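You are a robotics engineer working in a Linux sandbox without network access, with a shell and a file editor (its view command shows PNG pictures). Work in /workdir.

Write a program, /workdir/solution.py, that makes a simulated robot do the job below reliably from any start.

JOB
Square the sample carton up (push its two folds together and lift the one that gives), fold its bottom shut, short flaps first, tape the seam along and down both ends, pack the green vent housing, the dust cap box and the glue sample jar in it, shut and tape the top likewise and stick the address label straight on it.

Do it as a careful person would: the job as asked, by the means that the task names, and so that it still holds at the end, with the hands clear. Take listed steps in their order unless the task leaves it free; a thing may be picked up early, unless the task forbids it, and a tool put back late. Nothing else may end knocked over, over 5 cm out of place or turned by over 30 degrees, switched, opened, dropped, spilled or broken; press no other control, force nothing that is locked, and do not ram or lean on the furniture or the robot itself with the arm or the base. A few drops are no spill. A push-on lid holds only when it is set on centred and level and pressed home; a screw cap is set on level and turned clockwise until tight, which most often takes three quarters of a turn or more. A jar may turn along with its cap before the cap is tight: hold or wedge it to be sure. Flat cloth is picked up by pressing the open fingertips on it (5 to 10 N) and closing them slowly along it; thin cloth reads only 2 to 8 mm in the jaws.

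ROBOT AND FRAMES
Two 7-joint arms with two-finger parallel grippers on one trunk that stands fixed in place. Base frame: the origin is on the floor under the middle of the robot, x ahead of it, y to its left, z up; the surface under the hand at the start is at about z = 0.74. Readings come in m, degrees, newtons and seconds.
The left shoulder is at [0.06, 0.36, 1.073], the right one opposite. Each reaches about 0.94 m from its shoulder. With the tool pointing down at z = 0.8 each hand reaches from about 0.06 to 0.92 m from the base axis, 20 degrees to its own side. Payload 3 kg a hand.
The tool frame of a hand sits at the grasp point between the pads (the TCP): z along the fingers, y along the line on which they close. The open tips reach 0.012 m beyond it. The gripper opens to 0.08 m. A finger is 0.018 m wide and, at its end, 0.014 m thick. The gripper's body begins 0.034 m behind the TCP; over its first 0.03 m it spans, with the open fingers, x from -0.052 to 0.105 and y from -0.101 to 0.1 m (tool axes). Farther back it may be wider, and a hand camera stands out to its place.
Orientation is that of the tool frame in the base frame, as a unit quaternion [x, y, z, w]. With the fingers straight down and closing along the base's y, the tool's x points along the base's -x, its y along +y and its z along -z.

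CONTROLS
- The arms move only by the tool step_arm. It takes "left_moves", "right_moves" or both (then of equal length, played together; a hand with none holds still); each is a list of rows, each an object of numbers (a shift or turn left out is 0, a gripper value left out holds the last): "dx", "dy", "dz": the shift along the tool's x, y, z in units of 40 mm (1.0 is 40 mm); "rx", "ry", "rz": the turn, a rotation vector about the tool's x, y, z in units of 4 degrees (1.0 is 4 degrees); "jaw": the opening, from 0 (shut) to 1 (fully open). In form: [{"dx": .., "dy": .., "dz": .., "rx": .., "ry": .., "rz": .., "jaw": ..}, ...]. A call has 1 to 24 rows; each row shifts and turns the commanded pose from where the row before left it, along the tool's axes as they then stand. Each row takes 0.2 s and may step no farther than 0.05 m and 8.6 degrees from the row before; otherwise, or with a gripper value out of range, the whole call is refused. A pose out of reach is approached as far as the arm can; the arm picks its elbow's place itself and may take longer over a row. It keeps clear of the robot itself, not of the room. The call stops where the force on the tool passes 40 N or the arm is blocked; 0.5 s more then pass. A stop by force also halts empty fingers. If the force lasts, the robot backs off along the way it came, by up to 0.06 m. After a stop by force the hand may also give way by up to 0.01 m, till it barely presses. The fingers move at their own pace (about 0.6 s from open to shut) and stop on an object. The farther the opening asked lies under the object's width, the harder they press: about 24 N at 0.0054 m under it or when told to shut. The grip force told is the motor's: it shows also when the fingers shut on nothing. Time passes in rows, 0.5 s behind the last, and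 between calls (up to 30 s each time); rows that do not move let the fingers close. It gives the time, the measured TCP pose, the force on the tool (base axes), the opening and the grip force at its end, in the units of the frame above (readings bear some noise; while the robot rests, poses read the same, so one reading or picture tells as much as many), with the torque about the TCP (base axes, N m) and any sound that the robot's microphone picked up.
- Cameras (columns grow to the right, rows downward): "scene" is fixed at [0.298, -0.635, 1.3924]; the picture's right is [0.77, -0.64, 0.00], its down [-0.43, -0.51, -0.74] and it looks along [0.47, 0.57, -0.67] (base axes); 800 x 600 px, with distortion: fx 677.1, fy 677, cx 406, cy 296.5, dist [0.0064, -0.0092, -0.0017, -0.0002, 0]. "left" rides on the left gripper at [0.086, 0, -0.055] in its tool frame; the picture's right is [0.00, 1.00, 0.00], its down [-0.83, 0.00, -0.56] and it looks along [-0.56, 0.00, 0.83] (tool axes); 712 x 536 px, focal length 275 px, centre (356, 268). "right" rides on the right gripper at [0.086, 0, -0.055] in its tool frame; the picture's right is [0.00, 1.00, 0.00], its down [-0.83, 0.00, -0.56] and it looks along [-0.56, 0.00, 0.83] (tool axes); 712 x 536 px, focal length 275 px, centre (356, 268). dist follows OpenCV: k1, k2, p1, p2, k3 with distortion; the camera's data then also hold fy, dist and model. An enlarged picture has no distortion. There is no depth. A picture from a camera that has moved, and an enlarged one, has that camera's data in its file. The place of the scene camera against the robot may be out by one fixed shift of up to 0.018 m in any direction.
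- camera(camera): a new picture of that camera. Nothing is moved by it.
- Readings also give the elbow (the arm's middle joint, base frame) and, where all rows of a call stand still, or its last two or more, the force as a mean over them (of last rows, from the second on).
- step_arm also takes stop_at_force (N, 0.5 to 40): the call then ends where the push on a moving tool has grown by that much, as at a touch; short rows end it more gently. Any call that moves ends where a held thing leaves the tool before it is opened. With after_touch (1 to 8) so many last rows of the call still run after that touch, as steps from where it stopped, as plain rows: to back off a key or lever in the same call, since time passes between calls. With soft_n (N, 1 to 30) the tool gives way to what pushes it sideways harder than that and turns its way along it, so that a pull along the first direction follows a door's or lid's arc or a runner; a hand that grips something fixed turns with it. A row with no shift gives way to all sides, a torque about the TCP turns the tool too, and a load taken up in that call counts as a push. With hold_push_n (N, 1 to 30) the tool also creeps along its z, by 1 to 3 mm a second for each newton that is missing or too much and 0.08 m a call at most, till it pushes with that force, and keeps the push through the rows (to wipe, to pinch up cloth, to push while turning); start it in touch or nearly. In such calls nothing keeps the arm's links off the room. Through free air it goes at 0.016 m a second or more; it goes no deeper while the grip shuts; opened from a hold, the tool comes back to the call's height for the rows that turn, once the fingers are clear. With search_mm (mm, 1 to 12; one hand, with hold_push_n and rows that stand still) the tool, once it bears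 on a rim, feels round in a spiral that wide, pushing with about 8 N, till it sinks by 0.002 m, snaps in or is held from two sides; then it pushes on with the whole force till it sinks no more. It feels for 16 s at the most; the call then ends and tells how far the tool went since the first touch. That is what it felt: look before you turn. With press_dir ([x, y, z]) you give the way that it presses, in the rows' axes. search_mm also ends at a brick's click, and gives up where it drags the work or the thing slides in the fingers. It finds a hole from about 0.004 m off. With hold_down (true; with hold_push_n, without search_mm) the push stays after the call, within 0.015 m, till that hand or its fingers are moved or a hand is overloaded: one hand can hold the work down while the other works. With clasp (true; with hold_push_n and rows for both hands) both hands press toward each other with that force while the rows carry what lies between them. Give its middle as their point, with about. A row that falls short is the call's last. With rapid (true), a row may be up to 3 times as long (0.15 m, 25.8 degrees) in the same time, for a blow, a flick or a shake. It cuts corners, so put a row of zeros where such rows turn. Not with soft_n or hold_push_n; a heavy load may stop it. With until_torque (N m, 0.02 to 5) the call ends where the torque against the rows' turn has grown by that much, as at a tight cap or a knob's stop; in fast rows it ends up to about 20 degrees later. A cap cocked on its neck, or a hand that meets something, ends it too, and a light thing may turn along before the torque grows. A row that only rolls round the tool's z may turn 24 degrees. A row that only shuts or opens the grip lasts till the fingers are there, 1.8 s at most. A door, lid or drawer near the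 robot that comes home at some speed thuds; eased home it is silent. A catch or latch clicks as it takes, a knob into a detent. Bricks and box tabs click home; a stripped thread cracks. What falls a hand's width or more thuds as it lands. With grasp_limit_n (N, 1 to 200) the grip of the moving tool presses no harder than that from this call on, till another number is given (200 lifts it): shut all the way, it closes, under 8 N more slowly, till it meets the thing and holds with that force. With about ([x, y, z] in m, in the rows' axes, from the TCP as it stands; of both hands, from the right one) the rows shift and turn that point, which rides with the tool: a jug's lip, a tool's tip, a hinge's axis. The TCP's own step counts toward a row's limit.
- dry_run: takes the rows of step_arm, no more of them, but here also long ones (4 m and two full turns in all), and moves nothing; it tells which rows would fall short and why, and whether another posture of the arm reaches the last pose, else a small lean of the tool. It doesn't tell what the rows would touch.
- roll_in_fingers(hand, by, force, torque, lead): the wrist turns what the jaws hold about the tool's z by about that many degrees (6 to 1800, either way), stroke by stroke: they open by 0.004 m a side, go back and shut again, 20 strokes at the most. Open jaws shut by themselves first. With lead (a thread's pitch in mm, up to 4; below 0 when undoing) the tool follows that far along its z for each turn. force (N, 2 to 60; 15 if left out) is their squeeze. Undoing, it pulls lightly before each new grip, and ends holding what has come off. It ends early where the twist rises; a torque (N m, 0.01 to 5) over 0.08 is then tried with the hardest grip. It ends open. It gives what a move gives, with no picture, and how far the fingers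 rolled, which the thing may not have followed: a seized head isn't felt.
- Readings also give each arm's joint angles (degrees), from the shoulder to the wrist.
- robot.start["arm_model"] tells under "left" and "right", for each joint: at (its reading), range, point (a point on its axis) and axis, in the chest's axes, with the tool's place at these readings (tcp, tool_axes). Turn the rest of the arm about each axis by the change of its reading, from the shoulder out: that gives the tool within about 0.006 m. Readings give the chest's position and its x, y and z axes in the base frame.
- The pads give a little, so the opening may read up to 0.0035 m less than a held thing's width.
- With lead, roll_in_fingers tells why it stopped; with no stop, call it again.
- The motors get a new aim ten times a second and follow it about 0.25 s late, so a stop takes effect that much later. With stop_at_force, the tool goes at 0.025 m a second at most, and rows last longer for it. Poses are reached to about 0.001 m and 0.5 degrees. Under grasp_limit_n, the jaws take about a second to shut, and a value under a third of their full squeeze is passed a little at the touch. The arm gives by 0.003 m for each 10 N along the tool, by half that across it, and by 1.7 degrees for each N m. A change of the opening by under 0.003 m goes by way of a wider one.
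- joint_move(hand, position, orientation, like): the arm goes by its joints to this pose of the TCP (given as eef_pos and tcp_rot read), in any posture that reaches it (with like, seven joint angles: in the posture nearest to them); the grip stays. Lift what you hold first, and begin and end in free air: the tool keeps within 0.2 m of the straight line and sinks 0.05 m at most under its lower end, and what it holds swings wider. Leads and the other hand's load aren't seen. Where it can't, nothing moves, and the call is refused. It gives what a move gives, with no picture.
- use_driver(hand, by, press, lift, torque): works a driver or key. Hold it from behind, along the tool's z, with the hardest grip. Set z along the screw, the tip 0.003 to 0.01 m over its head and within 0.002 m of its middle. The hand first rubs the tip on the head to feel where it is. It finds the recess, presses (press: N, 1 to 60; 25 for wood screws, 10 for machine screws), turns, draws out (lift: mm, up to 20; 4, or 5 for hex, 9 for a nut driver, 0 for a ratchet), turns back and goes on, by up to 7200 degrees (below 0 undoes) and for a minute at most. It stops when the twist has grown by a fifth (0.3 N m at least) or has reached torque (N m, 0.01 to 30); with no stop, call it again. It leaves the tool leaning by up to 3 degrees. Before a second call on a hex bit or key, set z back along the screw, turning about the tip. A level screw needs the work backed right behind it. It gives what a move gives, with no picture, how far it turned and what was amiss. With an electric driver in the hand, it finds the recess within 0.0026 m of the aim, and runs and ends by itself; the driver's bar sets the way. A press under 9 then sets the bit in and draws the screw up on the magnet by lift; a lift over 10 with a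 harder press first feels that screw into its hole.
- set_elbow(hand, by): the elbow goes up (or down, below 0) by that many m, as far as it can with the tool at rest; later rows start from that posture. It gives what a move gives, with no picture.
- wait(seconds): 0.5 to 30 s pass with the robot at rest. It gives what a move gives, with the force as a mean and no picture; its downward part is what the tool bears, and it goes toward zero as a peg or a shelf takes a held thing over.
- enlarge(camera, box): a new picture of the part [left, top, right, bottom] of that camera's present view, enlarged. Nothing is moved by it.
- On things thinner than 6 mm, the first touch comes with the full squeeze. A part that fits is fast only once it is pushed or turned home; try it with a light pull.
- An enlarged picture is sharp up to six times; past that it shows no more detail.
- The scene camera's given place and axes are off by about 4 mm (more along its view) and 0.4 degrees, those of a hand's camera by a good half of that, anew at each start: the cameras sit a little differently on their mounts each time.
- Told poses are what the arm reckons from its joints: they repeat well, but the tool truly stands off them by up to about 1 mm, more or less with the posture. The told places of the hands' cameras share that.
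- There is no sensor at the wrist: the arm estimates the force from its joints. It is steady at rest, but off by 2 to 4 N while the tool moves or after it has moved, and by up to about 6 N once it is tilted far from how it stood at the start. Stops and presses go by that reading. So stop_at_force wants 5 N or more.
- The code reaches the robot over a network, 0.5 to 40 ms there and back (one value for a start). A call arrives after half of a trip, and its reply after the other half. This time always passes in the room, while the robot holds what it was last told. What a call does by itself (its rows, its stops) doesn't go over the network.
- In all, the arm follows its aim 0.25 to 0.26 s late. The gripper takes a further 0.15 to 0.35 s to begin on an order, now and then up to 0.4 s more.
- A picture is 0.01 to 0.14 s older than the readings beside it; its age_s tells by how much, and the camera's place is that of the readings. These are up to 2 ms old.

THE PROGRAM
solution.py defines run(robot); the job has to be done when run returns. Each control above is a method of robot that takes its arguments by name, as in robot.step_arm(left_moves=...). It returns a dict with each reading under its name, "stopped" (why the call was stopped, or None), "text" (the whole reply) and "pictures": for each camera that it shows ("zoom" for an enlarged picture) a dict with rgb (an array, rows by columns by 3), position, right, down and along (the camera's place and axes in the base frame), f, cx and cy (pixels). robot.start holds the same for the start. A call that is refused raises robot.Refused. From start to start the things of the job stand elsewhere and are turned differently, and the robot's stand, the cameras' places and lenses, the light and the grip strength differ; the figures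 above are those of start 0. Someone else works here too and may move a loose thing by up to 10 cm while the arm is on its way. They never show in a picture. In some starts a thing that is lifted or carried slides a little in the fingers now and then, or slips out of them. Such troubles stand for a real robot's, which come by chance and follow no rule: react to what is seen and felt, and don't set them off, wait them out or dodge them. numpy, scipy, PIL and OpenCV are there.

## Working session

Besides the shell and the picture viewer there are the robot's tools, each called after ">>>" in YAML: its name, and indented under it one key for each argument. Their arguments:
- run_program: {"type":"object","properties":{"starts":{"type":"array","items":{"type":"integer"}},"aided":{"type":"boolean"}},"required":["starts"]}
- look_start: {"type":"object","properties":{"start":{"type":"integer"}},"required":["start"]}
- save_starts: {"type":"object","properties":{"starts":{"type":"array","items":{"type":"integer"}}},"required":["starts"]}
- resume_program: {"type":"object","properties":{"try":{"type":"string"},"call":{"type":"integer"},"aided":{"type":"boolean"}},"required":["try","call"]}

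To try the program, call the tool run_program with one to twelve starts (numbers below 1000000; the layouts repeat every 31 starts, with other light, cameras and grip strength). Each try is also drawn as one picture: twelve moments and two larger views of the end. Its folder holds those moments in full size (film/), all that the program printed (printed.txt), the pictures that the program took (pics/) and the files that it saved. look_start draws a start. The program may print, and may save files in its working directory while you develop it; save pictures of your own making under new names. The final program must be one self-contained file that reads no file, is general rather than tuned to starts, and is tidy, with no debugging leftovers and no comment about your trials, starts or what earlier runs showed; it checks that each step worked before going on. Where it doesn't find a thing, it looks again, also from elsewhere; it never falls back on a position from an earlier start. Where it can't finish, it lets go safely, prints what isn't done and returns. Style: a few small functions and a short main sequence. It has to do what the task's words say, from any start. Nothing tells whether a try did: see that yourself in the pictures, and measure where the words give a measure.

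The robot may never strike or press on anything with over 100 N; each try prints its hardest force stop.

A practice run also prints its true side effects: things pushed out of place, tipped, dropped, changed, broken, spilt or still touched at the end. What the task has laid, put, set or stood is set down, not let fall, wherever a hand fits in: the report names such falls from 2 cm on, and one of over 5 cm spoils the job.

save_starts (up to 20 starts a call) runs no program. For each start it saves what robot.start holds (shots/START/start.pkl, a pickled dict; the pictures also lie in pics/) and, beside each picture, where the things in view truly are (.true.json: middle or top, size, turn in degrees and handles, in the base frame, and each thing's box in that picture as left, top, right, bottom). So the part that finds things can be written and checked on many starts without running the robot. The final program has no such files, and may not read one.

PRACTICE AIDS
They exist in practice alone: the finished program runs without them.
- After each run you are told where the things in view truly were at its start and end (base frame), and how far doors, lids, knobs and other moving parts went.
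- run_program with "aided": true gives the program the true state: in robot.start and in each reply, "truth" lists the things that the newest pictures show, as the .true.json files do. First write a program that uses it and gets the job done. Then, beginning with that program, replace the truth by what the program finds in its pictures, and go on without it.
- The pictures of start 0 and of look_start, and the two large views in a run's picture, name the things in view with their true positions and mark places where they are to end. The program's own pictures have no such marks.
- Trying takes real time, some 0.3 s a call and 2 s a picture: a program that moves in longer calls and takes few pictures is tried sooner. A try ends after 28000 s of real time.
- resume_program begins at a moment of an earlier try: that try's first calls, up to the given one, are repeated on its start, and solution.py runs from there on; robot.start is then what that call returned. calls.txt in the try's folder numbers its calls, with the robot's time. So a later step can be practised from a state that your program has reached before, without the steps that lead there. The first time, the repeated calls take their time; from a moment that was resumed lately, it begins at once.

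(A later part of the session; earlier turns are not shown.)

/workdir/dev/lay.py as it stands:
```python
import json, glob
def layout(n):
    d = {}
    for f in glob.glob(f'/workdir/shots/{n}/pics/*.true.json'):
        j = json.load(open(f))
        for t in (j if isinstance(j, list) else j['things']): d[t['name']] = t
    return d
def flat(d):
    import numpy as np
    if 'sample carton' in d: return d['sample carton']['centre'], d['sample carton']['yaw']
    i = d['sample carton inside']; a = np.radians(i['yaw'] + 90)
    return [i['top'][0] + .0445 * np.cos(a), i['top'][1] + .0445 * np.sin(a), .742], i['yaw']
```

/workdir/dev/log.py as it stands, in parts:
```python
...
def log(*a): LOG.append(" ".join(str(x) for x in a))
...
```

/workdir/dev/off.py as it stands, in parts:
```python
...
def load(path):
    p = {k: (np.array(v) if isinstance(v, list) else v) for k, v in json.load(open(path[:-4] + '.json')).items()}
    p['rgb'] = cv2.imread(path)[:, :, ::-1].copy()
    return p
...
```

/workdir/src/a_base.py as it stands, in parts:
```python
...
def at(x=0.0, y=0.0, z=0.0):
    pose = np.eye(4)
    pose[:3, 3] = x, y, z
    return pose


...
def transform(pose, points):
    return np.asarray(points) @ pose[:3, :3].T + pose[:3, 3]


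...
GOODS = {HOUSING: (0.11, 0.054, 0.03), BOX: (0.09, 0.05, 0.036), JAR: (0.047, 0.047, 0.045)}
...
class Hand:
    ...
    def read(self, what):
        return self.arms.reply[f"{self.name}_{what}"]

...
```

```bash
cd /workdir && sed -n 1,330p src/c_job.py
```

```text
# Handling the goods

HAND_OUTLINE = np.vstack([
    lattice((-0.009, 0.04, TIP), (0.009, 0.054, TIP)), lattice((-0.009, -0.054, TIP), (0.009, -0.04, TIP)),
    lattice((-0.01, 0.064, -0.025), (0.01, 0.064, -0.025)), lattice((-0.01, -0.064, -0.025), (0.01, -0.064, -0.025)),
    lattice((-0.021, -0.102, -0.06), (0.021, 0.102, -0.034), 0.026),
    lattice((-0.052, -0.015, -0.078), (-0.052, 0.015, -0.042), 0.018),
    lattice((0.072, -0.017, -0.043), (0.107, 0.017, -0.043), 0.018)])
PACK_TILT = 30
PACKED = {HOUSING: (-0.01, 0.03, 0.04, 24), BOX: (-0.009, -0.006, 0.035, 0), JAR: (-0.05, 0.006, 0.046, 0)}
BENCH_FRONT, BENCH_LEFT = 0.545, 0.325


def obstacles(bench, without=()):
    boxes = [(bench[name], size) for name, size in GOODS.items() if name in bench and name not in without]
    return boxes + [(bench[LABEL] @ at(0.026), (0.118, 0.12, FEEDER_HEIGHT)),
                    (bench[LABEL], (0.114, 0.076, FEEDER_HEIGHT)),
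                    (bench[GUN], (0.108, 0.108, 0.055)), (bench[GUN] @ at(-0.036, -0.03), (0.31, 0.06, 0.048))]


def grasp(name, spin, tilt):
    return rz(spin) @ at(*GRIP_POINT[name]) @ ry(tilt) @ DOWN


def margin(hand, pose, boxes):
    """The lesser of the room and the reach that the open hand has to spare at a pose."""
    spare = min(hand.reach_to_spare(pose), (150 - abs(hand.winding(pose))) / 1000, 0.02)
    return spare if spare < 0 else min(spare, clearance(transform(pose, HAND_OUTLINE), boxes))


def best_grasp(hands, bench, name, tilts):
    """The margin, the hand and the pose (relative to the good) of the best grasp."""
    boxes, options = obstacles(bench, [name]), []
    for hand, spin, tilt in product(hands, range(0, 360, 15 if name == JAR else 180), tilts):
        hold = grasp(name, spin, tilt)
        room = margin(hand, bench[name] @ hold, boxes)
        effort = abs(tilt) / 4000 + abs(hand.winding(bench[name] @ hold)) / 50000 - 0.006 * hand.side
        options.append((room - effort, room, hand, hold))
    return max(options, key=lambda option: option[0])[1:]


def footprint(pose, name):
    length, width, _ = GOODS[name]
    return transform(pose, lattice((-length / 2, -width / 2, 0), (length / 2, width / 2, 0), 0.028))


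def free_spot(arms, bench, name, hand, hold, border):
    """A place with room round it, left of the border if the hand reaches so far, from which the good can be packed."""
    boxes, options = obstacles(bench, [name]), []
    for x, y, spin in product(sweep(0.59, 0.75, 0.02), sweep(0.0, 0.28, 0.02), range(0, 360, 45)):
        spot = at(x, y, TABLE) @ rz(spin)
        outline = footprint(spot, name)
        room = min(clearance(outline, boxes) / 2, outline[:, 0].min() - BENCH_FRONT, BENCH_LEFT - outline[:, 1].max())
        if room > 0:
            packing = max(margin(arms.left, spot @ grasp(name, way, PACK_TILT), boxes) for way in (0, 180))
            room = min(room, margin(hand, spot @ hold, boxes), max(packing, 0.006), 0.016)
            room = min(room, np.interp(outline[:, 1].min() - border, [-0.2, 0.004, 0.02], [0, 0.004, 0.016]))
            effort = np.linalg.norm(spot[:2, 3] - (0.62, 0.24)) / 100 + abs(hand.winding(spot @ hold)) / 1e5
            options.append((room - effort, spot))
    return max(options, key=lambda option: option[0])[1]


def pick_up(arms, bench, name, hands, tilts):
    """Takes hold of a good, looking again just before; gives the hand and its pose relative to the good."""
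    for _ in range(6):
        room, hand, hold = best_grasp(hands, bench, name, tilts)
        require(room > 0, f"no room to grasp the {name}")
        arms.hands[hand is arms.left].park()
        planned = bench[name]
        hand.travel(at(z=0.085) @ planned @ hold, jaw=OPEN)
        find(arms, bench, name, hand)
        if near(planned, bench[name], 0.012, 6):
            hand.move(at(z=0.05) @ bench[name] @ hold, bench[name] @ hold, step=0.015, hold=1)
            if 0.04 < hand.grip(0) < 0.056:
                return hand, hold
            hand.grip(OPEN)
    raise Failed(f"could not grasp the {name}")


def require_held(hand, name):
    require(hand.read("opening") > 0.012, f"the {name} has slipped out of the fingers")


def set_aside(arms, bench, name, border):
    hand, hold = pick_up(arms, bench, name, arms.hands, (0, -12, -24, 15, 30))
    spot = free_spot(arms, bench, name, hand, hold, border)
    hand.travel(at(z=0.015) @ spot @ hold, TABLE + GRIP_POINT[name][2] + 0.095, step=0.025)
    require_held(hand, name)
    hand.move(spot @ hold, step=0.004, stop_at_force=8)
    hand.grip(OPEN)
    hand.move(at(z=0.085) @ hand.aim)
    bench[name] = spot
    find(arms, bench, name, hand)


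def clear_work_area(arms, bench):
    """Moves the goods that lie where the carton and the hands will be."""
    for _ in range(8):
        border = max(0.06, squaring_place(bench)[1, 3] + 0.26)
        in_the_way = [name for name in GOODS if footprint(bench[name], name)[:, 1].min() < border]
        if not in_the_way:
            return
        name = max(in_the_way, key=lambda n: min(best_grasp(arms.hands, bench, n, (0, -12))[0], 0.01) + bench[n][1, 3] / 100)
        attempt(set_aside, arms, bench, name, border)
    raise Failed("the goods are still in the way")


def inside(x, y, z, lean=0):
    """A grasp point in the open carton: the tilt lifts the camera over one wall, the lean lets the hand near an end."""
    return WORK @ at(x, y, z) @ rx(lean) @ ry(PACK_TILT) @ DOWN


def make_room(hand):
    """Lowers the shut fingers beside the housing and opens them, which slides it toward the carton's end."""
    hand.move(inside(-0.018, -0.011, 0.085), jaw=0, hold=3)
    require(not hand.move(inside(-0.018, -0.011, 0.027), step=0.005, stop_at_force=6), "there is no room beside the housing")
    for width in sweep(0.016, OPEN, 0.016):
        require(hand.grip(width) > width - 0.004, "the housing does not slide")


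def pack_one(arms, bench, name):
    x, y, z, lean = PACKED[name]
    if best_grasp([arms.left], bench, name, [PACK_TILT])[0] < 0.006:
        set_aside(arms, bench, name, 0.08)
    hand, _ = pick_up(arms, bench, name, [arms.left], [PACK_TILT])
    hand.travel(inside(x, 0, 0.24), TABLE + 0.24, step=0.03)
    require_held(hand, name)
    hand.move(inside(x, 0, 0.12), inside(x, y, z + 0.04, lean), inside(x, y, z + 0.015, lean), step=0.02)
    hand.move(inside(x, y, z, lean), step=0.004, stop_at_force=8)
    hand.grip(0.066)
    hand.move(inside(x, y, 0.085, lean), step=0.015)
    if name == HOUSING:
        make_room(hand)
    hand.move(inside(x, 0, 0.11), inside(x, 0, 0.24), step=0.025)
    del bench[name]
    check_packed(arms, bench, hand)


def pack(arms, bench):
    flare(arms)
    for name in GOODS:
        attempt(pack_one, arms, bench, name)
    bring_to_work(arms, WORK, RIM_UPRIGHT)


# Squaring the carton up; the flat carton's pose lies under its lowest wall, with +y toward that wall's fold

def squaring_place(bench):
    """Where the flat carton and the hands at its folds keep clear of the feeder and the gun."""
    area = np.vstack([lattice((-0.13, -0.28, 0), (0.13, 0.12, 0), 0.02), lattice((-0.1, -0.32, 0), (0.1, 0.2, 0), 0.02)])
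    boxes = obstacles(bench, GOODS)
    places = [at(WORK[0, 3], y, TABLE) for y in sweep(-0.25, -0.1, 0.005)]
    return max(places, key=lambda place: min(clearance(transform(place, area), boxes), 0.03) - abs(place[1, 3] + 0.22) / 20)


def drag_into_place(arms, bench):
    hand, place = arms.right, squaring_place(bench)

    def over(flat, z):
        return flat @ at(0, -0.11, z + TIP) @ DOWN

    for _ in range(4):
        hand.travel(viewpoint(transform(bench[FLAT], (0, -0.08, 0)), 0, 0.33), jaw=OPEN)
        flat = find(arms, bench, FLAT, hand)
        if near(flat, place, 0.01, 2.5):
            return
        hand.travel(over(flat, 0.022), TABLE + 0.15)
        hand.move(over(flat, 0.007), step=0.004, hold=1)
        hand.move(*(over(blend(flat, place, part), 0.007) for part in sweep(0, 1, 0.06)), step=0.01, hold=1)
        bench[FLAT] = place
    raise Failed("the flat carton does not slide into place")


def at_fold(side, flat, angle, push, lift=0.0):
    """The fingertips' edges on the folds' creases when the end walls stand at an angle.

    The left hand is the stop; push is how far the right hand aims into its fold.
    """
    if side > 0:
        tilt = np.interp(angle, [20, 65], [10, 34])
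        z = 0.018 * sin(tilt) + np.interp(angle, [4, 10], [-0.0005, 0.0012])
        return flat @ at(0, HALF_LENGTH + 0.003 * sin(angle), z + lift) @ abreast(1, tilt)
    y, z = push - HALF_LENGTH - 2 * HALF_WIDTH * cos(angle), 0.003 + 2 * HALF_WIDTH * sin(angle)
    return flat @ at(0, y, z + lift) @ abreast(-1, np.interp(angle, [10, 60], [20, 0]))


def break_open(arms, flat):
    """Pushes the two folds together and lifts the one that gives."""
    def arc(first, last, push=0.018):
        return [(flat, a, np.interp(a, [8, 25, 50, 90], [push, 0.011, 0.007, 0.005]))
                for a in sweep(first, last, 2 if last < 30 else 4)]

    arms.travel(at_fold, (flat, 2, -0.022, 0.02), TABLE + 0.15, jaw=0.05)
    for push in (0.018, 0.022, 0.026):
        arms.both(at_fold, (flat, 2, -0.022), (flat, 2, 0.008), (flat, 4, push), step=0.004, hold=2)
        arms.both(at_fold, *arc(6, 28, push), hold=1)
        if arms.left.lag()[1] - arms.right.lag()[1] < 0.015:
            arms.both(at_fold, *arc(32, 84), hold=10)
            arms.both(at_fold, *arc(80, 32))
            arms.right.move(at_fold(-1, flat, 24, -0.02), at_fold(-1, flat, 24, -0.02, 0.1), step=0.015)
            return
        arms.both(at_fold, *arc(28, 2, 0.004))
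    raise Failed("the folds do not give")


def overbend(arms, flat):
    """Takes the end walls well past upright, so that they spring back to about square."""
    def corner(angle, inset, rise):
        return flat @ at(0, inset - HALF_LENGTH - 2 * HALF_WIDTH * cos(angle), rise + 2 * HALF_WIDTH * sin(angle))

    def hook(side, angle, push):
        if side > 0:
            return at_fold(side, flat, angle, push)
        tilt = np.interp(angle, [60, 86], [14, 8])
        return corner(angle, push + 0.001 - 0.003 * sin(angle), -0.004) @ rx(tilt) @ DOWN @ at(0, OPEN / 2, -TIP)

    def on_top(angle, rise):
        return corner(angle, 0.078, rise) @ rx(4) @ DOWN @ at(0, -OPEN / 2, -TIP)

    arms.right.travel(hook(-1, 18, -0.014), TABLE + 0.17, jaw=OPEN)
    arms.both(hook, *((a, np.interp(a, [18, 30, 90], [0, 0.006, 0.004])) for a in sweep(18, 86, 4)))
    arms.right.move(on_top(86, 0.001), step=0.003, hold=2)
    require(arms.right.lag()[2] > 0.002, "the walls have not come up")
    arms.left.move(at(0, 0.02, 0.04) @ arms.left.aim, flat @ at(0, 0.16, 0.15) @ abreast(1, 20), flat @ at(0, 0.32, 0.2) @ abreast(1, 20))
    arms.right.move(*(on_top(a, 0.001) for a in sweep(88, 128, 3)))
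    arms.wait(8)
    arms.right.move(*(on_top(a, np.interp(a, [68, 100], [0.014, 0.004])) for a in sweep(124, 68, 4)))


def upend(arms, flat):
    """Clasps the lying tube by its end walls, which squares it, and stands it up with its bottom flaps on top."""
    tube = flat @ at(0, -0.019)

    def clasp(side, z, half, roll=-45):
        return tube @ at(z=z) @ ry(roll) @ at(0, side * half) @ abreast(side, 48)

    arms.travel(clasp, (0.17, 0.19), TABLE + 0.22, jaw=0.04)
    arms.both(clasp, (0.081, 0.155), step=0.02)
    arms.both(clasp, (0.081, 0.118), step=0.005, hold=1)
    require(arms.left.lag()[1] - arms.right.lag()[1] > 0.005, "the carton is not between the hands")
    arms.both(clasp, *((0.166, 0.118, roll) for roll in sweep(-45, 45)), step=0.02)
    arms.both(clasp, (0.132, 0.118, 45), (0.132, 0.15, 45), step=0.008)
    arms.both(clasp, (0.22, 0.18, 30))
    return tube


def square_up(arms, bench):
    arms.left.park()
    drag_into_place(arms, bench)
    against_stop = bench[FLAT] @ at(0, 0.007)
    break_open(arms, against_stop)
    overbend(arms, against_stop)
    bring_to_work(arms, upend(arms, against_stop), RIM_INVERTED)


# Folding; the standing carton's +y runs along the seam toward the left hand, and rim is its short creases' height

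def bring_to_work(arms, guess, rim):
    """Carries the open carton to the work place by its two short flaps."""
    def pinch(side, carton, rise):
        return carton @ at(0, side * (HALF_LENGTH + 0.0015), rim + rise) @ rx(-side * 8) @ at(z=0.062) @ DOWN

    for _ in range(3):
        start = find_carton(arms, guess, rim)
        arms.travel(pinch, (start, 0.05), jaw=0.06)
        arms.both(pinch, (start, 0), step=0.02)
        arms.both(pinch, (start, 0), jaw=0)
        held = all(hand.read("opening") > 0.001 for hand in arms.hands)
        if held:
            arms.both(pinch, *((blend(start, WORK, part), 0.005) for part in sweep(0, 1, 0.06)), (WORK, 0), hold=2)
            held = all(hand.read("opening") > 0.001 for hand in arms.hands)
        guess = WORK if held else start
        arms.play({hand: [hand.aim] for hand in arms.hands}, jaw=0.04)
        arms.play({hand: [at(z=0.05) @ hand.aim] for hand in arms.hands})
        if held:
            return
    raise Failed("could not carry the carton by its flaps")


def on_flap(side, crease, half, angle, radius, tilt, pad=False):
    """The inner fingertip on a flap that is bent inward by an angle, the hand leaning outward."""
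    y = half - radius * sin(angle) + 0.003 * cos(angle) * (not pad)
    z = radius * cos(angle) + 0.003 * sin(angle) * (not pad)
    finger = OPEN / 2 + np.interp(angle + tilt, [80, 110], [0.014, 0]) * (not pad)
    return crease @ at(0, side * y, z) @ rx(-side * tilt) @ DOWN @ at(0, side * finger, -TIP)


def fold_short_flaps(arms, rim):
    """Bends them far into the carton and holds them there, so that they spring back to level."""
    def outside(side, y, z):
        return WORK @ at(0, side * y, rim + z) @ DOWN

    def push(side, angle):
        radius, tilt = np.interp(angle, [0, 70, 100], [0.045, 0.038, 0.028]), np.interp(angle, [10, 80, 120], [0, 10, 5])
        return on_flap(side, WORK @ at(z=rim), HALF_LENGTH, angle, radius, tilt)

    arms.travel(outside, (0.148, 0.112), TABLE + rim + 0.112, jaw=0, hold=2)
    arms.both(outside, (0.148, 0.072), (0.178, 0.057))
    arms.both(outside, (0.178, 0.057), jaw=OPEN)
    arms.both(push, *zip(sweep(0, 158, 6)))
    arms.wait(9)
    arms.both(push, *zip(sweep(150, 60, 10)))
    arms.both(outside, (0.148, 0.112))


def fold_long_flaps(arms, rim):
    def push(side, angle, rise=0.0):
        radius, tilt = np.interp(angle, [-72, -50, 0, 90], [0.08, 0.066, 0.05, 0.038]), np.interp(angle, [-55, 0, 60], [40, 10, 22])
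        return on_flap(side, WORK @ at(z=rim + LONG_CREASE + rise) @ rz(-90), HALF_WIDTH, angle, radius, tilt)

    first = -72 if rim == RIM_UPRIGHT else -24
    arms.travel(push, (first, 0.07), TABLE + rim + 0.12, jaw=OPEN)
    arms.both(push, *zip(sweep(first, 88, 6)), step=0.025)
    arms.wait(5)
    arms.both(push, *zip(sweep(80, 20, 10)), (20, 0.06))


def fold_shut(arms, rim):
    fold_short_flaps(arms, rim)
    check_short_flaps(arms, rim)
    fold_long_flaps(arms, rim)


def flare(arms):
    """Bends the long top flaps outward to let a hand in."""
    def pull(side, angle, rise=0.0):
        crease = WORK @ at(z=RIM_UPRIGHT + LONG_CREASE + rise) @ rz(-90)
        return on_flap(side, crease, HALF_WIDTH, angle, 0.06, np.interp(angle, [-60, 0], [0, 12]), pad=True)

    arms.travel(pull, (12, 0.05), TABLE + 0.23, jaw=OPEN)
```

```bash
cd /workdir && sed -n 330,560p src/c_job.py
```

```text
    arms.travel(pull, (12, 0.05), TABLE + 0.23, jaw=OPEN)
    arms.both(pull, *zip(sweep(12, -88, 6)), step=0.02)
    arms.wait(7)
    arms.both(pull, *zip(sweep(-80, -20, 10)), (-20, 0.06))


def turn_over(arms):
    """Clasps the carton by its long walls and rolls it end over end onto its taped bottom."""
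    carton = find_carton(arms, WORK, RIM_INVERTED, shut=True)

    def clasp(side, z, half, tilt, roll=0):
        edge = 0.009 * np.clip((90 - tilt) / 10, -1, 1)
        return carton @ at(z=z) @ rz(-90) @ ry(roll) @ at(0, side * half, edge) @ abreast(side, tilt, edge)

    arms.travel(clasp, (0.26, 0.15, 20), jaw=0.06)
    arms.both(clasp, (0.19, 0.12, 70), (0.108, 0.1, 75))
    arms.both(clasp, (0.108, 0.077, 75), step=0.005, hold=1)
    require((arms.left.lag() - arms.right.lag()) @ carton[:3, 0] > 0.004, "the carton is not between the hands")
    arms.both(clasp, *((0.2, 0.077, 90, roll) for roll in sweep(0, 180, 6)), (0.12, 0.077, 118, 180), (0.09, 0.077, 118, 180), step=0.02)
    arms.both(clasp, (0.075, 0.077, 118, 180), step=0.005, hold=1)
    arms.both(clasp, (0.08, 0.1, 118, 180), step=0.008)
    arms.both(clasp, (0.24, 0.11, 110, 180), *((0.24, 0.12, 90, roll) for roll in sweep(180, 0, 45)), (0.26, 0.14, 20))
    bring_to_work(arms, carton, RIM_UPRIGHT)


# Taping

def roller(lid, y, z, lean=0, x=0.0):
    """The hand pose that puts the gun's roller at a place, the gun leaning forward along the seam."""
    return lid @ at(x, y, z) @ rx(-lean) @ at(-0.002, -0.0325, 0.1805) @ ry(90) @ rz(180) @ ry(-GUN_LEAN)


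def take_gun(arms, bench):
    hand = arms.right
    for _ in range(4):
        planned = bench[GUN]
        hand.travel(planned @ at(z=0.16) @ GUN_GRIP, jaw=OPEN)
        if near(planned, find(arms, bench, GUN, hand), 0.015, 8):
            hand.move(at(z=0.05) @ bench[GUN] @ GUN_GRIP, bench[GUN] @ GUN_GRIP, jaw=0.055, step=0.02, hold=2)
            if abs(hand.grip(0) - 0.022) < 0.005:
                hand.move(at(z=0.1) @ hand.aim, step=0.02)
                return
            hand.grip(0.055)
    raise Failed("could not grasp the tape gun")


def put_gun_back(arms, bench):
    hand, home = arms.right, bench[GUN] @ GUN_GRIP
    hand.move(at(0.64, -0.52, 1.0) @ DOWN, at(z=0.07) @ home)
    hand.move(at(z=0.012) @ home, step=0.02)
    hand.move(at(z=-0.001) @ home, step=0.004, hold=2)
    hand.grip(0.055)
    hand.move(at(z=0.1) @ home)


def hold_down(hand, place, depth):
    """Presses both fingertips on the long flaps and makes sure that these lie shut."""
    pose = place @ abreast(1, 30, -0.008)
    hand.move(at(z=0.045) @ pose)
    hand.move(at(z=-depth) @ pose, step=0.007, hold=2)
    require(abs(hand.pose()[2, 3] - pose[2, 3]) < 0.006, "the long flaps do not lie shut")


def felt(hand, lid):
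    """Where the roller really is, as y and z on the lid."""
    return relative(lid, hand.pose() @ np.linalg.inv(roller(at(), 0, 0)))[1:3, 3]


def roll_out(hand, *poses):
    """Moves the roller along; tells whether tape was heard coming off the roll."""
    hand.arms.heard = ""
    hand.move(*poses, step=0.006, hold=2)
    return "rip" in hand.arms.heard


def tape_far_end(hand, lid):
    hand.move(at(0.66, -0.52, 1.0) @ DOWN, roller(lid, -0.12, 0.02 - TAIL, x=-0.17), roller(lid, -0.165, -TAIL, x=-0.1))
    hand.move(roller(lid, -0.16, -TAIL), step=0.02)
    for press in (0.0085, 0.012):
        hand.move(roller(lid, -0.146, -TAIL), step=0.01)
        require_held(hand, GUN)
        hand.settle()
        hand.move(roller(lid, -0.129, -TAIL), step=0.003, hold=2)
        y = felt(hand, lid)[0]
        hand.move(roller(lid, y + press, -TAIL), step=0.002, hold=4)
        if roll_out(hand, roller(lid, y + press, -0.009)):
            return
        hand.move(roller(lid, -0.146, -0.009), step=0.006)
    raise Failed("the tape does not take")


def tape_top(arms, lid):
    hand = arms.right
    over_edge = (roller(lid, -0.123 - 0.0125 * cos(a), 0.0155 * sin(a)) for a in sweep(0, 90, 18))
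    roll_out(hand, *over_edge, roller(lid, -0.114, 0.009))
    z = felt(hand, lid)[1]
    require(roll_out(hand, roller(lid, -0.112, z - 0.0035), roller(lid, -0.06, z - 0.0035))
            and abs(felt(hand, lid)[0] + 0.06) < 0.008 and hand.read("opening") < 0.025, "the roller has not got onto the top")
    arms.left.move(at(z=0.055) @ arms.left.aim, step=0.01)
    hold_down(arms.left, lid @ at(0.066, 0.04) @ rz(-90), 0.012)
    along = ((y, np.interp(y, [0.04, 0.12], [0, 40])) for y in sweep(-0.06, 0.118, 0.006))
    require(roll_out(hand, *(roller(lid, y, z - 0.0035 - lean / 30000, lean) for y, lean in along)), "no tape comes off the roll")


def tape_near_end(hand, lid):
    over_edge = (roller(lid, 0.124 + 0.016 * sin(a), 0.012 * cos(a), 40 + a / 4.5) for a in sweep(0, 90, 15))
    roll_out(hand, *over_edge, roller(lid, 0.14, -0.012, 60))
    hand.settle()
    hand.move(roller(lid, 0.13, -0.012, 60), step=0.003, hold=2)
    y = felt(hand, lid)[0] - 0.005
    laid = roll_out(hand, roller(lid, y, -0.012, 60), roller(lid, y, -TAIL, 60))
    for lean in (52, 45, 40, 36, 32, 28):
        hand.move(roller(lid, y + max(0, 0.024 * cos(lean) - 0.0105 * sin(lean) - 0.0135), -TAIL, lean), step=0.008, hold=2)
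        if "snap" in hand.arms.heard:
            break
    hand.move(roller(lid, 0.17, -TAIL, lean), step=0.006)
    require(laid and "snap" in hand.arms.heard, "the tape is not laid and cut at the near end")


def tape_seam(arms, bench, rim):
    lid = WORK @ at(z=rim + LID)
    arms.right.park()
    arms.left.travel(lid @ at(0, 0.065, 0.085) @ abreast(1, 30, -0.008), lid[2, 3] + 0.1, jaw=OPEN)
    hold_down(arms.left, lid @ at(0, 0.065), 0.012)
    take_gun(arms, bench)
    tape_far_end(arms.right, lid)
    tape_top(arms, lid)
    tape_near_end(arms.right, lid)
    arms.left.move(at(z=0.05) @ arms.left.aim, at(0, 0.12, 0.15) @ arms.left.aim, step=0.02)
    arms.right.move(roller(lid, 0.19, -0.03, 30), roller(lid, 0.19, 0.04, 10), roller(lid, 0.1, 0.04, x=-0.18))
    put_gun_back(arms, bench)
    check_tape(arms, rim)


# The label; its pose has +x from the free end toward the feeder

def by_tab(label, peeled, pitch, skew):
    """The pinch on the label's free end when that is bent up by pitch and a further length is peeled off."""
    return label @ at(peeled - 0.019) @ ry(pitch) @ at(-0.031 - peeled) @ rz(-skew) @ ry(-90) @ rz(-90) @ DOWN


def pinch_skew(hand, label):
    """The least slant of the pinch that keeps the wrist bent and the hand clear of the carton."""
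    bend = heading(label) - bearing(label[:3, 3] - hand.shoulder)
    return np.clip(bend - np.clip(bend, 13, np.interp(label[1, 3], [0, 0.05], [15, 45])), -24, 43)


def peel_label(arms, bench):
    hand = arms.left
    for _ in range(3):
        hand.travel(viewpoint(transform(bench[LABEL], (0, 0, FEEDER_HEIGHT)), -30, 0.22, 40), jaw=OPEN)
        label = find(arms, bench, LABEL, hand) @ at(z=FEEDER_HEIGHT)
        skew = pinch_skew(hand, label)
        grasp = by_tab(label, 0, 35, skew)
        around = at(*label[:3, :3] @ (-0.006, 0, -0.01)) @ grasp
        hand.travel(at(*label[:3, :3] @ (-0.028, 0, 0.006)) @ around, TABLE + 0.24, jaw=0.04)
        hand.move(around, step=0.008)
        hand.move(grasp, jaw=0, step=0.003, hold=4)
        hand.move(by_tab(label, 0, 50, skew), by_tab(label, 0.12, 50, skew), step=0.006)
        if label_in_hand(hand, label):
            return skew
        hand.grip(OPEN)
    raise Failed("could not peel the label off")


def stick_label(arms, bench):
    carton = find_carton(arms, WORK, RIM_UPRIGHT, shut=True)
    label = carton @ at(0.038, 0, RIM_UPRIGHT + LID) @ rz(-90)
    left, right = arms.hands

    def dab(x, y, z):
        return label @ at(x, y, z + 0.007) @ rz(-32) @ ry(35) @ rz(-150) @ DOWN @ at(z=-TIP)

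    right.park()
    skew = peel_label(arms, bench)
    left.travel(by_tab(label @ at(0.034, 0, 0.09), 0, 45, skew), TABLE + 0.26)
    left.move(by_tab(label @ at(0.034, 0, 0.065), 0, 45, skew), by_tab(label @ at(0.016, 0, 0.038), 0, 45, skew),
              by_tab(label @ at(z=0.002), 0, 60 + max(0, skew - 15) / 5, skew), step=0.005)
    right.travel(at(0, -0.08, 0.04) @ dab(0.046, -0.014, 0.012), TABLE + 0.2, jaw=0)
    right.move(dab(0.046, -0.014, 0.012), step=0.02)
    right.move(dab(0.046, -0.014, -0.006), step=0.004, hold=3)
    left.grip(0.02)
    free = at(*label[:3, :3] @ (-0.006, 0, 0.01)) @ left.aim
    left.move(free, at(*label[:3, :3] @ (-0.045, 0, 0)) @ free, step=0.003)
    left.move(at(*label[:3, :3] @ (-0.08, 0.1, 0.1)) @ free)
    left.park()
    for x, y in ((0, -0.018), (-0.038, -0.018), (-0.038, 0.018), (0, 0.018), (0.038, 0.018)):
        right.move(at(z=0.018) @ right.aim, dab(x, y, 0.012), dab(x, y, -0.006), step=0.006, hold=3)
    right.move(at(z=0.03) @ right.aim, step=0.01)
    check_label(arms, label)


# The job

def let_go(arms):
    arms.play({hand: [hand.aim] for hand in arms.hands}, jaw=OPEN)


def attempt(step, arms, *arguments):
    return step(arms, *arguments)


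def run(robot):
    arms, bench = Arms(robot), {}
    steps = [("find the things", lambda: survey(arms, bench)),
             ("clear the work area", lambda: clear_work_area(arms, bench)),
             ("square the carton up", lambda: square_up(arms, bench)),
             ("fold the bottom", lambda: fold_shut(arms, RIM_INVERTED)),
             ("tape the bottom", lambda: tape_seam(arms, bench, RIM_INVERTED)),
             ("turn the carton over", lambda: turn_over(arms)),
             ("pack the goods", lambda: pack(arms, bench)),
             ("fold the top", lambda: fold_shut(arms, RIM_UPRIGHT)),
             ("tape the top", lambda: tape_seam(arms, bench, RIM_UPRIGHT)),
             ("stick the label on", lambda: stick_label(arms, bench))]
    steps = choose(steps, arms, bench)
    try:
        while steps:
            begin(steps[0][0], arms, bench)
            steps[0][1]()
            steps.pop(0)
        for hand in arms.hands:
            hand.park()
    except (Failed, robot.Refused) as trouble:
        print(f"Stopped: {trouble}. Not done: {', '.join(name for name, _ in steps)}.")
        failed(arms)
```

```bash
cd /workdir && cat dev/aid.py && cat dev/log.py && cat dev/off.py && cat mk mo2
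```

```text
# ---- truth stand-ins for the vision
class View:
    def __init__(s, p, hand): pass
def find(arms, bench, name, hand):
    hand.look()
    if NAMES[name] not in FRESH: log("   ! not seen", name); arms.robot.camera(camera="scene")
    pose = true_pose(name)
    if name in GOODS and name in bench:
        d = heading(pose) - heading(bench[name]); pose = pose @ rz(-d + (0 if name == JAR else wrap(d, 180)))
    bench[name] = pose
    return pose
def survey(arms, bench):
    arms.travel(lambda s: viewpoint((.72, .12 if s > 0 else -.3, TABLE), 0, .4), (), jaw=OPEN)
    arms.left.look(); arms.right.look()
    arms.travel(lambda s: viewpoint((.74, .02 if s > 0 else -.6, TABLE), -60 if s > 0 else -10, .36), ())
    arms.left.look(); arms.right.look()
    for n in NAMES: bench[n] = true_pose(n)
def true_carton(guess):
    c = lambda n: np.array(TRUTH[n]["centre"])
    m = (c("left wall") + c("right wall")) / 2; d = c("left wall") - c("right wall")
    return at(m[0], m[1], TABLE) @ rz(heading(guess) + wrap(bearing(d) - 90 - heading(guess), 180))
def find_carton(arms, guess, rim, shut=False):
    arms.travel(lambda s: viewpoint(transform(guess, (0, 0, rim)), -65 * s, .38, 36), (), jaw=OPEN)
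    arms.left.look(); arms.right.look()
    if MOCK: return guess
    B = true_carton(guess); log("   carton off", ints(difference(guess, B)[0] * 1000), round(difference(guess, B)[1][2], 1))
    return B
def check_packed(arms, bench, hand): hand.move(viewpoint(transform(WORK, (0, 0, .03)), 50, .3, 5), jaw=OPEN); hand.look(); log("   in", [(n, ints(transform(np.linalg.inv(WORK), FRESH[NAMES[n]]["centre"]) * 1000), FRESH[NAMES[n]]["tilt"]) for n in GOODS if NAMES[n] in FRESH and n not in bench])
def check_short_flaps(arms, rim): arms.left.look(); arms.right.look(); log("   flaps", state())
def check_tape(arms, rim):
    arms.travel(lambda s: arms.hands[s < 0].within_reach(viewpoint(transform(WORK, (0, s * .12, rim)), -20 if s > 0 else 125, .2, 48)), (), TABLE + rim + .1, jaw=OPEN)
    arms.left.look(); arms.right.look(); log("   taped", state())
def label_in_hand(hand, label): hand.look(); return MOCK or TRUTH[NAMES[LABEL]]["centre"][2] > .84
def check_label(arms, label):
    arms.right.travel(viewpoint(label[:3, 3], 70, .2), TABLE + .2, jaw=OPEN); arms.right.look(); t = TRUTH[NAMES[LABEL]]
    log("   label", ints(transform(np.linalg.inv(label), t["centre"]) * 1000), wrap(t["yaw"] + 90 - heading(label)), t["foot_top_z"])
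MOCK = False

# ---- development log
import pickle, sys, traceback
np.set_printoptions(precision=4, suppress=True, linewidth=200)
LOG, LOOKS, TRUTH, FRESH, COUNT = [], [], {}, {}, [0]
NAMES = {HOUSING: "green vent housing", BOX: "dust cap box", JAR: "glue sample jar", GUN: "red tape gun", LABEL: "address label", FLAT: "sample carton"}
def log(*a): LOG.append(" ".join(str(x) for x in a))
def where():
    f = sys._getframe(1); out = []
    while f:
        n = f.f_code.co_name
        if n == "_run" or n == "run": break
        if n not in ("play", "move", "both", "call", "<lambda>", "attempt", "look", "_play", "_look", "<genexpr>"): out.append(n)
        f = f.f_back
    return "<".join(out[:2])
def ints(v): return ",".join(str(int(round(x))) for x in v)
class Spy:
    def __init__(s, robot): s._r = robot; s.start = robot.start; s.Refused = robot.Refused; s.take(robot.start)
    def take(s, r):
        FRESH.clear(); FRESH.update({t["name"].replace("sample carton ", ""): t for t in r.get("truth", [])}); TRUTH.update(FRESH)
    def __getattr__(s, name):
        def call(**kw):
            r = getattr(s._r, name)(**kw); COUNT[0] += 1; s.take(r)
            extra = [l[:170] for l in r["text"].split("\n") if l and not (l.startswith(("left_", "right_", "chest", "clock", "stops so far")) or "joints allow" in l)]
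            if name in ("camera", "enlarge"):
                for cam, p in r["pictures"].items():
                    if p: LOOKS.append(dict(tag=where(), call=COUNT[0], cam=cam, position=p["position"], truth=dict(FRESH)))
            elif extra: log("   !", COUNT[0], where(), *extra)
            return r
        return call
def state():
    g = lambda n: f"{FRESH[n]['now']:.0f}" if n in FRESH else "?"
    c = FRESH.get("sample carton")
    return (f"c[{ints(np.array(c['centre']) * 1000)} {c['yaw']:.0f} {c['tilt']}]" if c else "") + " w" + (g("left wall") if "left wall" in FRESH else g("right wall")) + "".join(" " + e[0] + ",".join(g(f"{w} {e} flap") for w in ("left", "right", "front", "back")) for e in ("bottom", "top"))
_play0 = Arms.play
def _play(self, paths, *a, **kw):
    try: return _play0(self, paths, *a, **kw)
    finally:
        AIMS[COUNT[0]] = [h.aim.tolist() for h in self.hands]
        log(f"#{COUNT[0]} {self.reply['clock']:.0f}s {where()}", *(f"{h.name[0].upper()}[{ints(h.pose()[:3, 3] * 1000)}] e{ints(h.lag() * 1000)} F{ints(h.read('force'))} o{h.read('opening') * 1000:.1f} q({ints(h.read('joint angles'))})" for h in paths), "|", state())
Arms.play = _play
_felt0 = felt
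def felt(hand, lid):
    v = _felt0(hand, lid); log("   felt", (v * 1000).round(1), "M", hand.read("moment"), "grip", hand.read("gripper_force")); return v
_settle0 = Hand.settle
def _settle(self):
    _settle0(self); AIMS[COUNT[0]] = [h.aim.tolist() for h in self.arms.hands]
Hand.settle = _settle
def true_pose(name, src=TRUTH):
    t = src[NAMES[name]]; pose = at(*t["centre"][:2], TABLE) @ rz(t["yaw"] + (90 if name in (FLAT, LABEL) else 0))
    return pose @ at(.036, .008) if name == GUN else pose
FIRST, LAST, BENCH, AIM, AIMS, BASE = 0, 99, {}, None, {}, 0
def resync(arms):
    for h, a in zip(arms.hands, AIM or ()): h.aim = np.array(a)
def choose(steps, arms, bench):
    resync(arms)
    bench.update({k: at(v[0], v[1], TABLE) @ rz(v[2]) for k, v in BENCH.items()})
    return steps[FIRST:LAST + 1]
def begin(name, arms, bench):
    log(f"== {name} (call {COUNT[0]})", {k: (round(float(v[0, 3]), 4), round(float(v[1, 3]), 4), round(float(heading(v)), 1)) for k, v in bench.items()})
def failed(arms): log("FAILED", [f.name for f in traceback.extract_tb(sys.exc_info()[2])][2:], sys.exc_info()[1])
_run = run
def run(robot):
    COUNT[0] = BASE; AIMS[BASE] = AIM
    try: _run(Spy(robot))
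    except Exception: log("CRASH", traceback.format_exc()[-1200:]); print("CRASH")
    open("log.txt", "w").write("\n".join(LOG) + "\n"); pickle.dump(LOOKS, open("looks.pkl", "wb")); pickle.dump(AIMS, open("aims.pkl", "wb"))
import json, numpy as np, cv2, sys
exec(open('/workdir/dev/lib.py').read())
def load(path):
    p = {k: (np.array(v) if isinstance(v, list) else v) for k, v in json.load(open(path[:-4] + '.json')).items()}
    p['rgb'] = cv2.imread(path)[:, :, ::-1].copy()
    return p
def ortho(pic, M, x0, x1, y0, y1, res):
    xs = np.arange(x0, x1, res); ys = np.arange(y1, y0, -res)
    X, Y = np.meshgrid(xs, ys)
    P = np.stack([X, Y, 0 * X], -1).reshape(-1, 3) @ M[:3, :3].T + M[:3, 3]
    uv = proj(pic, P).reshape(*X.shape, 2).astype(np.float32) - .5
    return cv2.remap(pic['rgb'], uv[..., 0], uv[..., 1], cv2.INTER_LINEAR)
def grid(im, x0, x1, y0, y1, res, g):
    for x in np.arange(np.ceil(x0 / g) * g, x1, g):
        u = int(round((x - x0) / res)); cv2.putText(im, f'{x*1000:.0f}', (u - 10, 12), 0, .35, (0, 255, 255))
        for y in np.arange(np.ceil(y0 / g) * g, y1, g):
            v = int(round((y1 - y) / res)); cv2.circle(im, (u, v), 1, (0, 255, 255), -1); cv2.putText(im, f'{y*1000:.0f}', (0, v + 3), 0, .35, (0, 255, 255))
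    return im
def save(p, im): cv2.imwrite(p, np.ascontiguousarray(im[:, :, ::-1]))
def ray(pic, u, v):
    d = pic['along'] + pic['right'] * (u - pic['cx']) / pic['f'] + pic['down'] * (v - pic['cy']) / pic['f']
    return d / np.linalg.norm(d)
def tri(obs):
    A = np.zeros((3, 3)); b = np.zeros(3)
    for pic, u, v in obs:
        d = ray(pic, u, v); Q = np.eye(3) - np.outer(d, d); A += Q; b += Q @ pic['position']
    return np.linalg.solve(A, b)
exec(open('/workdir/dev/kin.py').read())
#!/bin/bash
# mk aid|see [extra dev files] ; env PRE = python appended
cd /workdir; m=$1; shift
if [ $m = aid ]; then cat src/a_base.py src/c_job.py dev/log.py dev/aid.py "$@"; else cat src/a_base.py src/b_see.py src/c_job.py dev/log.py "$@"; fi > solution.py
echo "$PRE" >> solution.py; python3 -m py_compile solution.py
#!/bin/bash
# mo2 first last : mock on all distinct layouts, findings grouped
cd /workdir; export OMP_NUM_THREADS=1
python3 dev/mock2.py "[0,1,2,3,4,5,7,8,9,10,11,12]" $1 $2 > /tmp/m1.txt 2>&1 & python3 dev/mock2.py "[14,15,16,17,20,21,22,23,26,27,28,30]" $1 $2 > /tmp/m2.txt 2>&1; wait
cat /tmp/m1.txt /tmp/m2.txt | python3 -c "
import sys,collections
G=collections.OrderedDict()
for l in sys.stdin:
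    w=l.split()
    if l.startswith('---'): n=w[1][:-1]; len(w)>5 and print(l[:400].strip())
    elif l.startswith('   ') and 'moved' not in l and 'place ' not in l: G.setdefault(' '.join(w[:-1]),[]).append(n+':'+w[-1])
    elif not l.startswith('   '): print(l[:200].strip())
for k,v in G.items(): print(k, ' '.join(v) if len(v)<9 else f'{len(v)}x, worst '+min(v,key=lambda s:float(s.split(':')[1])))"
```

```bash
cd /workdir && cat dev/mock2.py && cat dev/guns.py && python3 -c "
import pickle;g=pickle.load(open('dev/guns.pkl','rb'))
for k in sorted(g): print(k,g[k])"
```

```text
# kinematic + rough collision dry run of the whole program
import sys, types, numpy as np, pickle, os
K = {}; exec(open('/workdir/dev/mock.py').read(), K); exec(open('/workdir/dev/col.py').read(), K); exec(open('/workdir/dev/lay.py').read(), K)
def dry(n, first=0, last=99, lim=.004, pre=""):
    S = {}; exec("".join(open('/workdir/' + f).read() for f in ("src/a_base.py", "src/c_job.py", "dev/log.py", "dev/aid.py")) + pre, S)
    S["MOCK"] = True; at, rz, V = S["at"], S["rz"], K["V"]
    d = K["layout"](n); c, y = K["flat"](d); d["sample carton"] = dict(name="sample carton", centre=c, yaw=y, tilt=0)
    known = pickle.load(open('/workdir/dev/guns.pkl', 'rb')) if os.path.exists('/workdir/dev/guns.pkl') else {}
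    if n in known: d.update(known[n])
    d.setdefault("red tape gun", dict(name="red tape gun", centre=[.8, c[1] - .46, .769], yaw=0, tilt=0))
    st = pickle.load(open(f'/workdir/shots/{n}/start.pkl', 'rb'))
    pose = {h: [K["T"](st[h + "_eef_pos"], K["Rot"].from_quat(st[h + "_tcp_rot"]).as_matrix())] for h in ("left", "right")}
    m = K["Mock"](pose, d.values(), {h: st[h + "_joint angles"] for h in pose})
    out = {}; held = {}; box = {}
    def note(k, v):
        k = (S["STAGE"], k[0], k[1]); out[k] = min(out.get(k, 9e9), v)
    old = S["begin"]
    def begin(name, arms, bench):
        S["STAGE"] = name; S["B_"] = bench
        if not bench:
            for k in S["NAMES"]: bench[k] = S["true_pose"](k)
    S["begin"] = begin
    def caller():
        f = sys._getframe(1); o = []
        while f: o.append(f.f_code.co_name); f = f.f_back
        return o
    def step(left_moves=None, right_moves=None, **kw):
        st = caller(); tag = [x for x in st if x not in ("step", "call", "play", "_play", "move", "both")][:2]; tag = "<".join(tag)
        mv = {h: r for h, r in (("left", left_moves), ("right", right_moves)) if r}; bench = S["B_"]; stage = S["STAGE"]; W = S["WORK"]
        ob = dict(table=(at(.54, 0, .74), V(0, -1, -.04), V(.7, 1, 0)), board=(at(.95, -.3, .74) @ S["ry"](25), V(0, -.3, 0), V(.01, .3, .3)))
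        L = S["true_pose"](S["LABEL"]); ob["feeder"] = (L, V(-.033, -.06, 0), V(.085, .06, .075))
        if "label" not in stage: ob["label"] = (L, V(-.057, -.038, .07), V(0, .038, .076))
        if "tape" not in stage: G = S["true_pose"](S["GUN"]); ob["gun"] = (G, V(-.05, -.05, 0), V(.05, .05, .054)); ob["gunh"] = (G, V(-.19, -.036, 0), V(0, -.014, .046))
        for k, s in S["GOODS"].items():
            if k in bench and k not in held.values() and first <= 1: ob["good " + k[:3]] = (S["true_pose"](k), V(-s[0] / 2, -s[1] / 2, 0), V(s[0] / 2, s[1] / 2, s[2]))
        hh = {"tape the bottom": .184, "tape the top": .105, "stick the label on": .105, "fold the bottom": .17, "fold the top": .095}.get(stage)
        if hh: ob["carton"] = (W, V(-.083, -.123, 0), V(.083, .123, hh))
        if "pack_one" in st:
            for s in (1, -1):
                ob[f"carton end{s}"] = (W, V(-.08, s * .12, 0), V(.08, s * .123, .18)); ob[f"carton side{s}"] = (W, V(s * .08, -.12, 0), V(s * .083, .12, .103))
                ob[f"carton flap{s}"] = (W @ at(s * .08, 0, .103) @ S["ry"](s * 52), V(-.0015, -.12, 0), V(.0015, .12, .08))
        for i in range(len(next(iter(mv.values())))):
            for h, rows in mv.items():
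                g = lambda k: rows[i].get(k, 0)
                m.cmd[h] = m.cmd[h] @ at(*V(g("dx"), g("dy"), g("dz")) * .04) @ S["turn"](V(g("rx"), g("ry"), g("rz")) * 4)
                m.q[h], w, mg = K["track"]([m.cmd[h]], h, m.q[h], False)
                if w > .003: note((tag, h[0] + " REACH"), -w * 1000)
                elif mg < 5: note((tag, h[0] + " joint margin"), mg)
                if "jaw" in rows[i]:
                    m.o[h] = rows[i]["jaw"] * .08
                    if m.o[h] == 0:
                        if "take_gun" in st: m.o[h] = .022
                        if "bring_to_work" in st: m.o[h] = .003
                        if "pick_up" in st:
                            k = min(S["GOODS"], key=lambda k: K["dist"](S["true_pose"](k), m.cmd[h])); held[h] = k; m.o[h] = S["GOODS"][k][1]; box[h] = np.linalg.inv(m.cmd[h]) @ S["true_pose"](k)
                    elif h in held:
                        P = m.cmd[h] @ box[h]; t = d[S["NAMES"][held.pop(h)]]; t["centre"] = P[:3, 3]; t["yaw"] = S["heading"](P)
                        if "set_aside" in st: note(("moved " + h[0] + " " + t["name"][:5], f"{P[0,3]:.2f},{P[1,3]:.2f}"), t["yaw"])
                v, what = K["against"](m.q[h], h, m.o[h], ob, ["table"] + ["carton"] * ("pack_one" not in st) + ["good"] * ("pack_one" in st or "set_aside" in st))
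                if v < lim: note((tag, what), v * 1000)
            if K["dist"](m.cmd["left"], m.cmd["right"]) < .35:
                v, what = K["between"](m.q["left"], m.o["left"], m.q["right"], m.o["right"])
                if v < lim + .004: note((tag, "HANDS " + what), v * 1000)
        m.t += .5 + .2 * (i + 1)
        return m.read("heard rip snap" if "tape_seam" in st else "")
    m.step_arm = step
    req = S["require"]
    S["require"] = lambda c, t: req(c, t) if "room" in t else None
    drag = S["drag_into_place"]; fnd = S["find"]; seen = []
    def find(arms, bench, name, hand):
        if name == S["FLAT"]:
            if seen: d["sample carton"].update(centre=bench[name][:3, 3], yaw=-90); note(("place", ""), bench[name][1, 3] * 1000)
            seen.append(1)
        return fnd(arms, bench, name, hand)
    S["find"] = find; S["FIRST"], S["LAST"] = first, last
    os.chdir("/tmp"); S["run"](m)
    print(f"--- {n}: {m.t:.0f}s {S['COUNT'][0]} calls", *[l for l in S["LOG"] if l.startswith(("CRASH", "FAILED"))])
    for k, v in out.items(): print("  ", k[0][:4] + k[0][-4:], k[1], k[2], round(v))
if __name__ == "__main__":
    for n in eval(sys.argv[1]): dry(n, *map(int, sys.argv[2:]))
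import pickle, glob
out={}
for f in sorted(glob.glob('/workdir/runs/*/looks.pkl')):
    n=int(f.split('start')[1].split('/')[0])%31
    for l in pickle.load(open(f,'rb'))[:6]:
        if 'red tape gun' in l['truth'] and n not in out: out[n]={'red tape gun':l['truth']['red tape gun']}
for n,c,y in((17,[.769,-.662,.769],-16),): out.setdefault(n,{'red tape gun':dict(name='red tape gun',centre=c,yaw=y,tilt=0)})
pickle.dump(out,open('/workdir/dev/guns.pkl','wb')); print({n:(*v['red tape gun']['centre'][:2],v['red tape gun']['yaw']) for n,v in sorted(out.items())})
0 {'red tape gun': {'name': 'red tape gun', 'centre': [0.726, -0.525, 0.769], 'size': [0.307, 0.125, 0.058], 'yaw': 8.0, 'tilt': 0, 'foot_top_z': [0.74, 0.798], 'handles': [[0.636, -0.556, 0.769]]}}
1 {'red tape gun': {'name': 'red tape gun', 'centre': [0.737, -0.647, 0.769], 'size': [0.307, 0.125, 0.058], 'yaw': 16.0, 'tilt': 0, 'foot_top_z': [0.74, 0.798], 'handles': [[0.651, -0.689, 0.769]]}}
2 {'red tape gun': {'name': 'red tape gun', 'centre': [0.857, -0.626, 0.769], 'size': [0.307, 0.125, 0.058], 'yaw': 8.0, 'tilt': 0, 'foot_top_z': [0.74, 0.798], 'handles': [[0.767, -0.656, 0.769]]}}
3 {'red tape gun': {'name': 'red tape gun', 'centre': [0.872, -0.641, 0.769], 'size': [0.307, 0.125, 0.058], 'yaw': 23.0, 'tilt': 0, 'foot_top_z': [0.74, 0.798], 'handles': [[0.793, -0.694, 0.769]]}}
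4 {'red tape gun': {'name': 'red tape gun', 'centre': [0.754, -0.616, 0.769], 'size': [0.307, 0.125, 0.058], 'yaw': 10.0, 'tilt': 0, 'foot_top_z': [0.74, 0.798], 'handles': [[0.665, -0.649, 0.769]]}}
5 {'red tape gun': {'name': 'red tape gun', 'centre': [0.769, -0.537, 0.769], 'size': [0.307, 0.125, 0.058], 'yaw': 30.0, 'tilt': 0, 'foot_top_z': [0.74, 0.798], 'handles': [[0.697, -0.6, 0.769]]}}
6 {'red tape gun': {'name': 'red tape gun', 'centre': [0.754, -0.616, 0.769], 'size': [0.307, 0.125, 0.058], 'yaw': 10.0, 'tilt': 0, 'foot_top_z': [0.74, 0.798], 'handles': [[0.665, -0.65, 0.769]]}}
7 {'red tape gun': {'name': 'red tape gun', 'centre': [0.749, -0.528, 0.769], 'size': [0.307, 0.125, 0.058], 'yaw': 23.0, 'tilt': 0, 'foot_top_z': [0.74, 0.798], 'handles': [[0.669, -0.58, 0.769]]}}
8 {'red tape gun': {'name': 'red tape gun', 'centre': [0.825, -0.58, 0.769], 'size': [0.307, 0.125, 0.058], 'yaw': -4.0, 'tilt': 0, 'foot_top_z': [0.74, 0.798], 'handles': [[0.73, -0.591, 0.769]]}}
9 {'red tape gun': {'name': 'red tape gun', 'centre': [0.814, -0.588, 0.769], 'size': [0.307, 0.125, 0.058], 'yaw': 32.0, 'tilt': 0, 'foot_top_z': [0.74, 0.798], 'handles': [[0.744, -0.653, 0.769]]}}
10 {'red tape gun': {'name': 'red tape gun', 'centre': [0.754, -0.566, 0.769], 'size': [0.307, 0.125, 0.058], 'yaw': 10.0, 'tilt': 0, 'foot_top_z': [0.74, 0.798], 'handles': [[0.665, -0.6, 0.769]]}}
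11 {'red tape gun': {'name': 'red tape gun', 'centre': [0.754, -0.716, 0.769], 'size': [0.307, 0.125, 0.058], 'yaw': 10.0, 'tilt': 0, 'foot_top_z': [0.74, 0.798], 'handles': [[0.665, -0.749, 0.769]]}}
17 {'red tape gun': {'name': 'red tape gun', 'centre': [0.769, -0.662, 0.769], 'yaw': -16, 'tilt': 0}}
```

```bash
cd /workdir && cat > dev/plan.py <<'EOF'
# goods planner alone, on all layouts (+ jitter); draws them
import sys, numpy as np, pickle, cv2, time
K = {}; exec(open('/workdir/dev/mock.py').read(), K); exec(open('/workdir/dev/lay.py').read(), K)
S = {}; exec("".join(open('/workdir/' + f).read() for f in ("src/a_base.py", "src/c_job.py", "dev/log.py", "dev/aid.py")), S)
globals().update({k: S[k] for k in ("at", "rz", "GOODS", "transform", "TABLE")})
def bench_of(n):
    d = K["layout"](n); c, y = K["flat"](d); d["sample carton"] = dict(centre=c, yaw=y)
    d.update(pickle.load(open('/workdir/dev/guns.pkl', 'rb')).get(n, {})); d.setdefault("red tape gun", dict(centre=[.8, c[1] - .46, .769], yaw=0))
    return {k: S["true_pose"](k, d) for k in S["NAMES"]}
def draw(bench, title):
    im = np.full((200, 300, 3), 255, np.uint8); px = lambda P: np.int32([[(.45 - p[1]) * 450, (.95 - p[0]) * 450] for p in P])
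    box = lambda P, s: px(transform(P, [(a * s[0] / 2, b * s[1] / 2, 0) for a, b in ((1, 1), (1, -1), (-1, -1), (-1, 1))]))
    for P, s in S["obstacles"](bench, GOODS): cv2.polylines(im, [box(P, s)], True, (0, 0, 0))
    cv2.polylines(im, [box(bench[S["FLAT"]] @ at(0, -.08), (.26, .4))], True, (0, 120, 200))
    for (k, s), col in zip(GOODS.items(), ((0, 160, 0), (200, 0, 200), (0, 60, 120))):
        if k in bench: cv2.fillPoly(im, [box(bench[k], s)], col)
    cv2.polylines(im, [px([(.54, -1), (.54, 1)]), px([(0, .325), (1, .325)]), px([(0, 0), (1, 0)])], False, (180, 180, 180)); cv2.putText(im, title, (2, 14), 0, .5, (0, 0, 255)); cv2.rectangle(im, (0, 0), (299, 199), 0)
    return im
if __name__ == "__main__":
    L = [0,1,2,3,4,5,7,8,9,10,11,12,14,15,16,17,20,21,22,23,26,27,28,30]
    ims = [draw(bench_of(n), str(n)) for n in L]
    cv2.imwrite('/workdir/v/m.png', np.vstack([np.hstack(ims[i:i + 4]) for i in range(0, 24, 4)]))
EOF
python3 dev/plan.py
```

```text
(no output)
```

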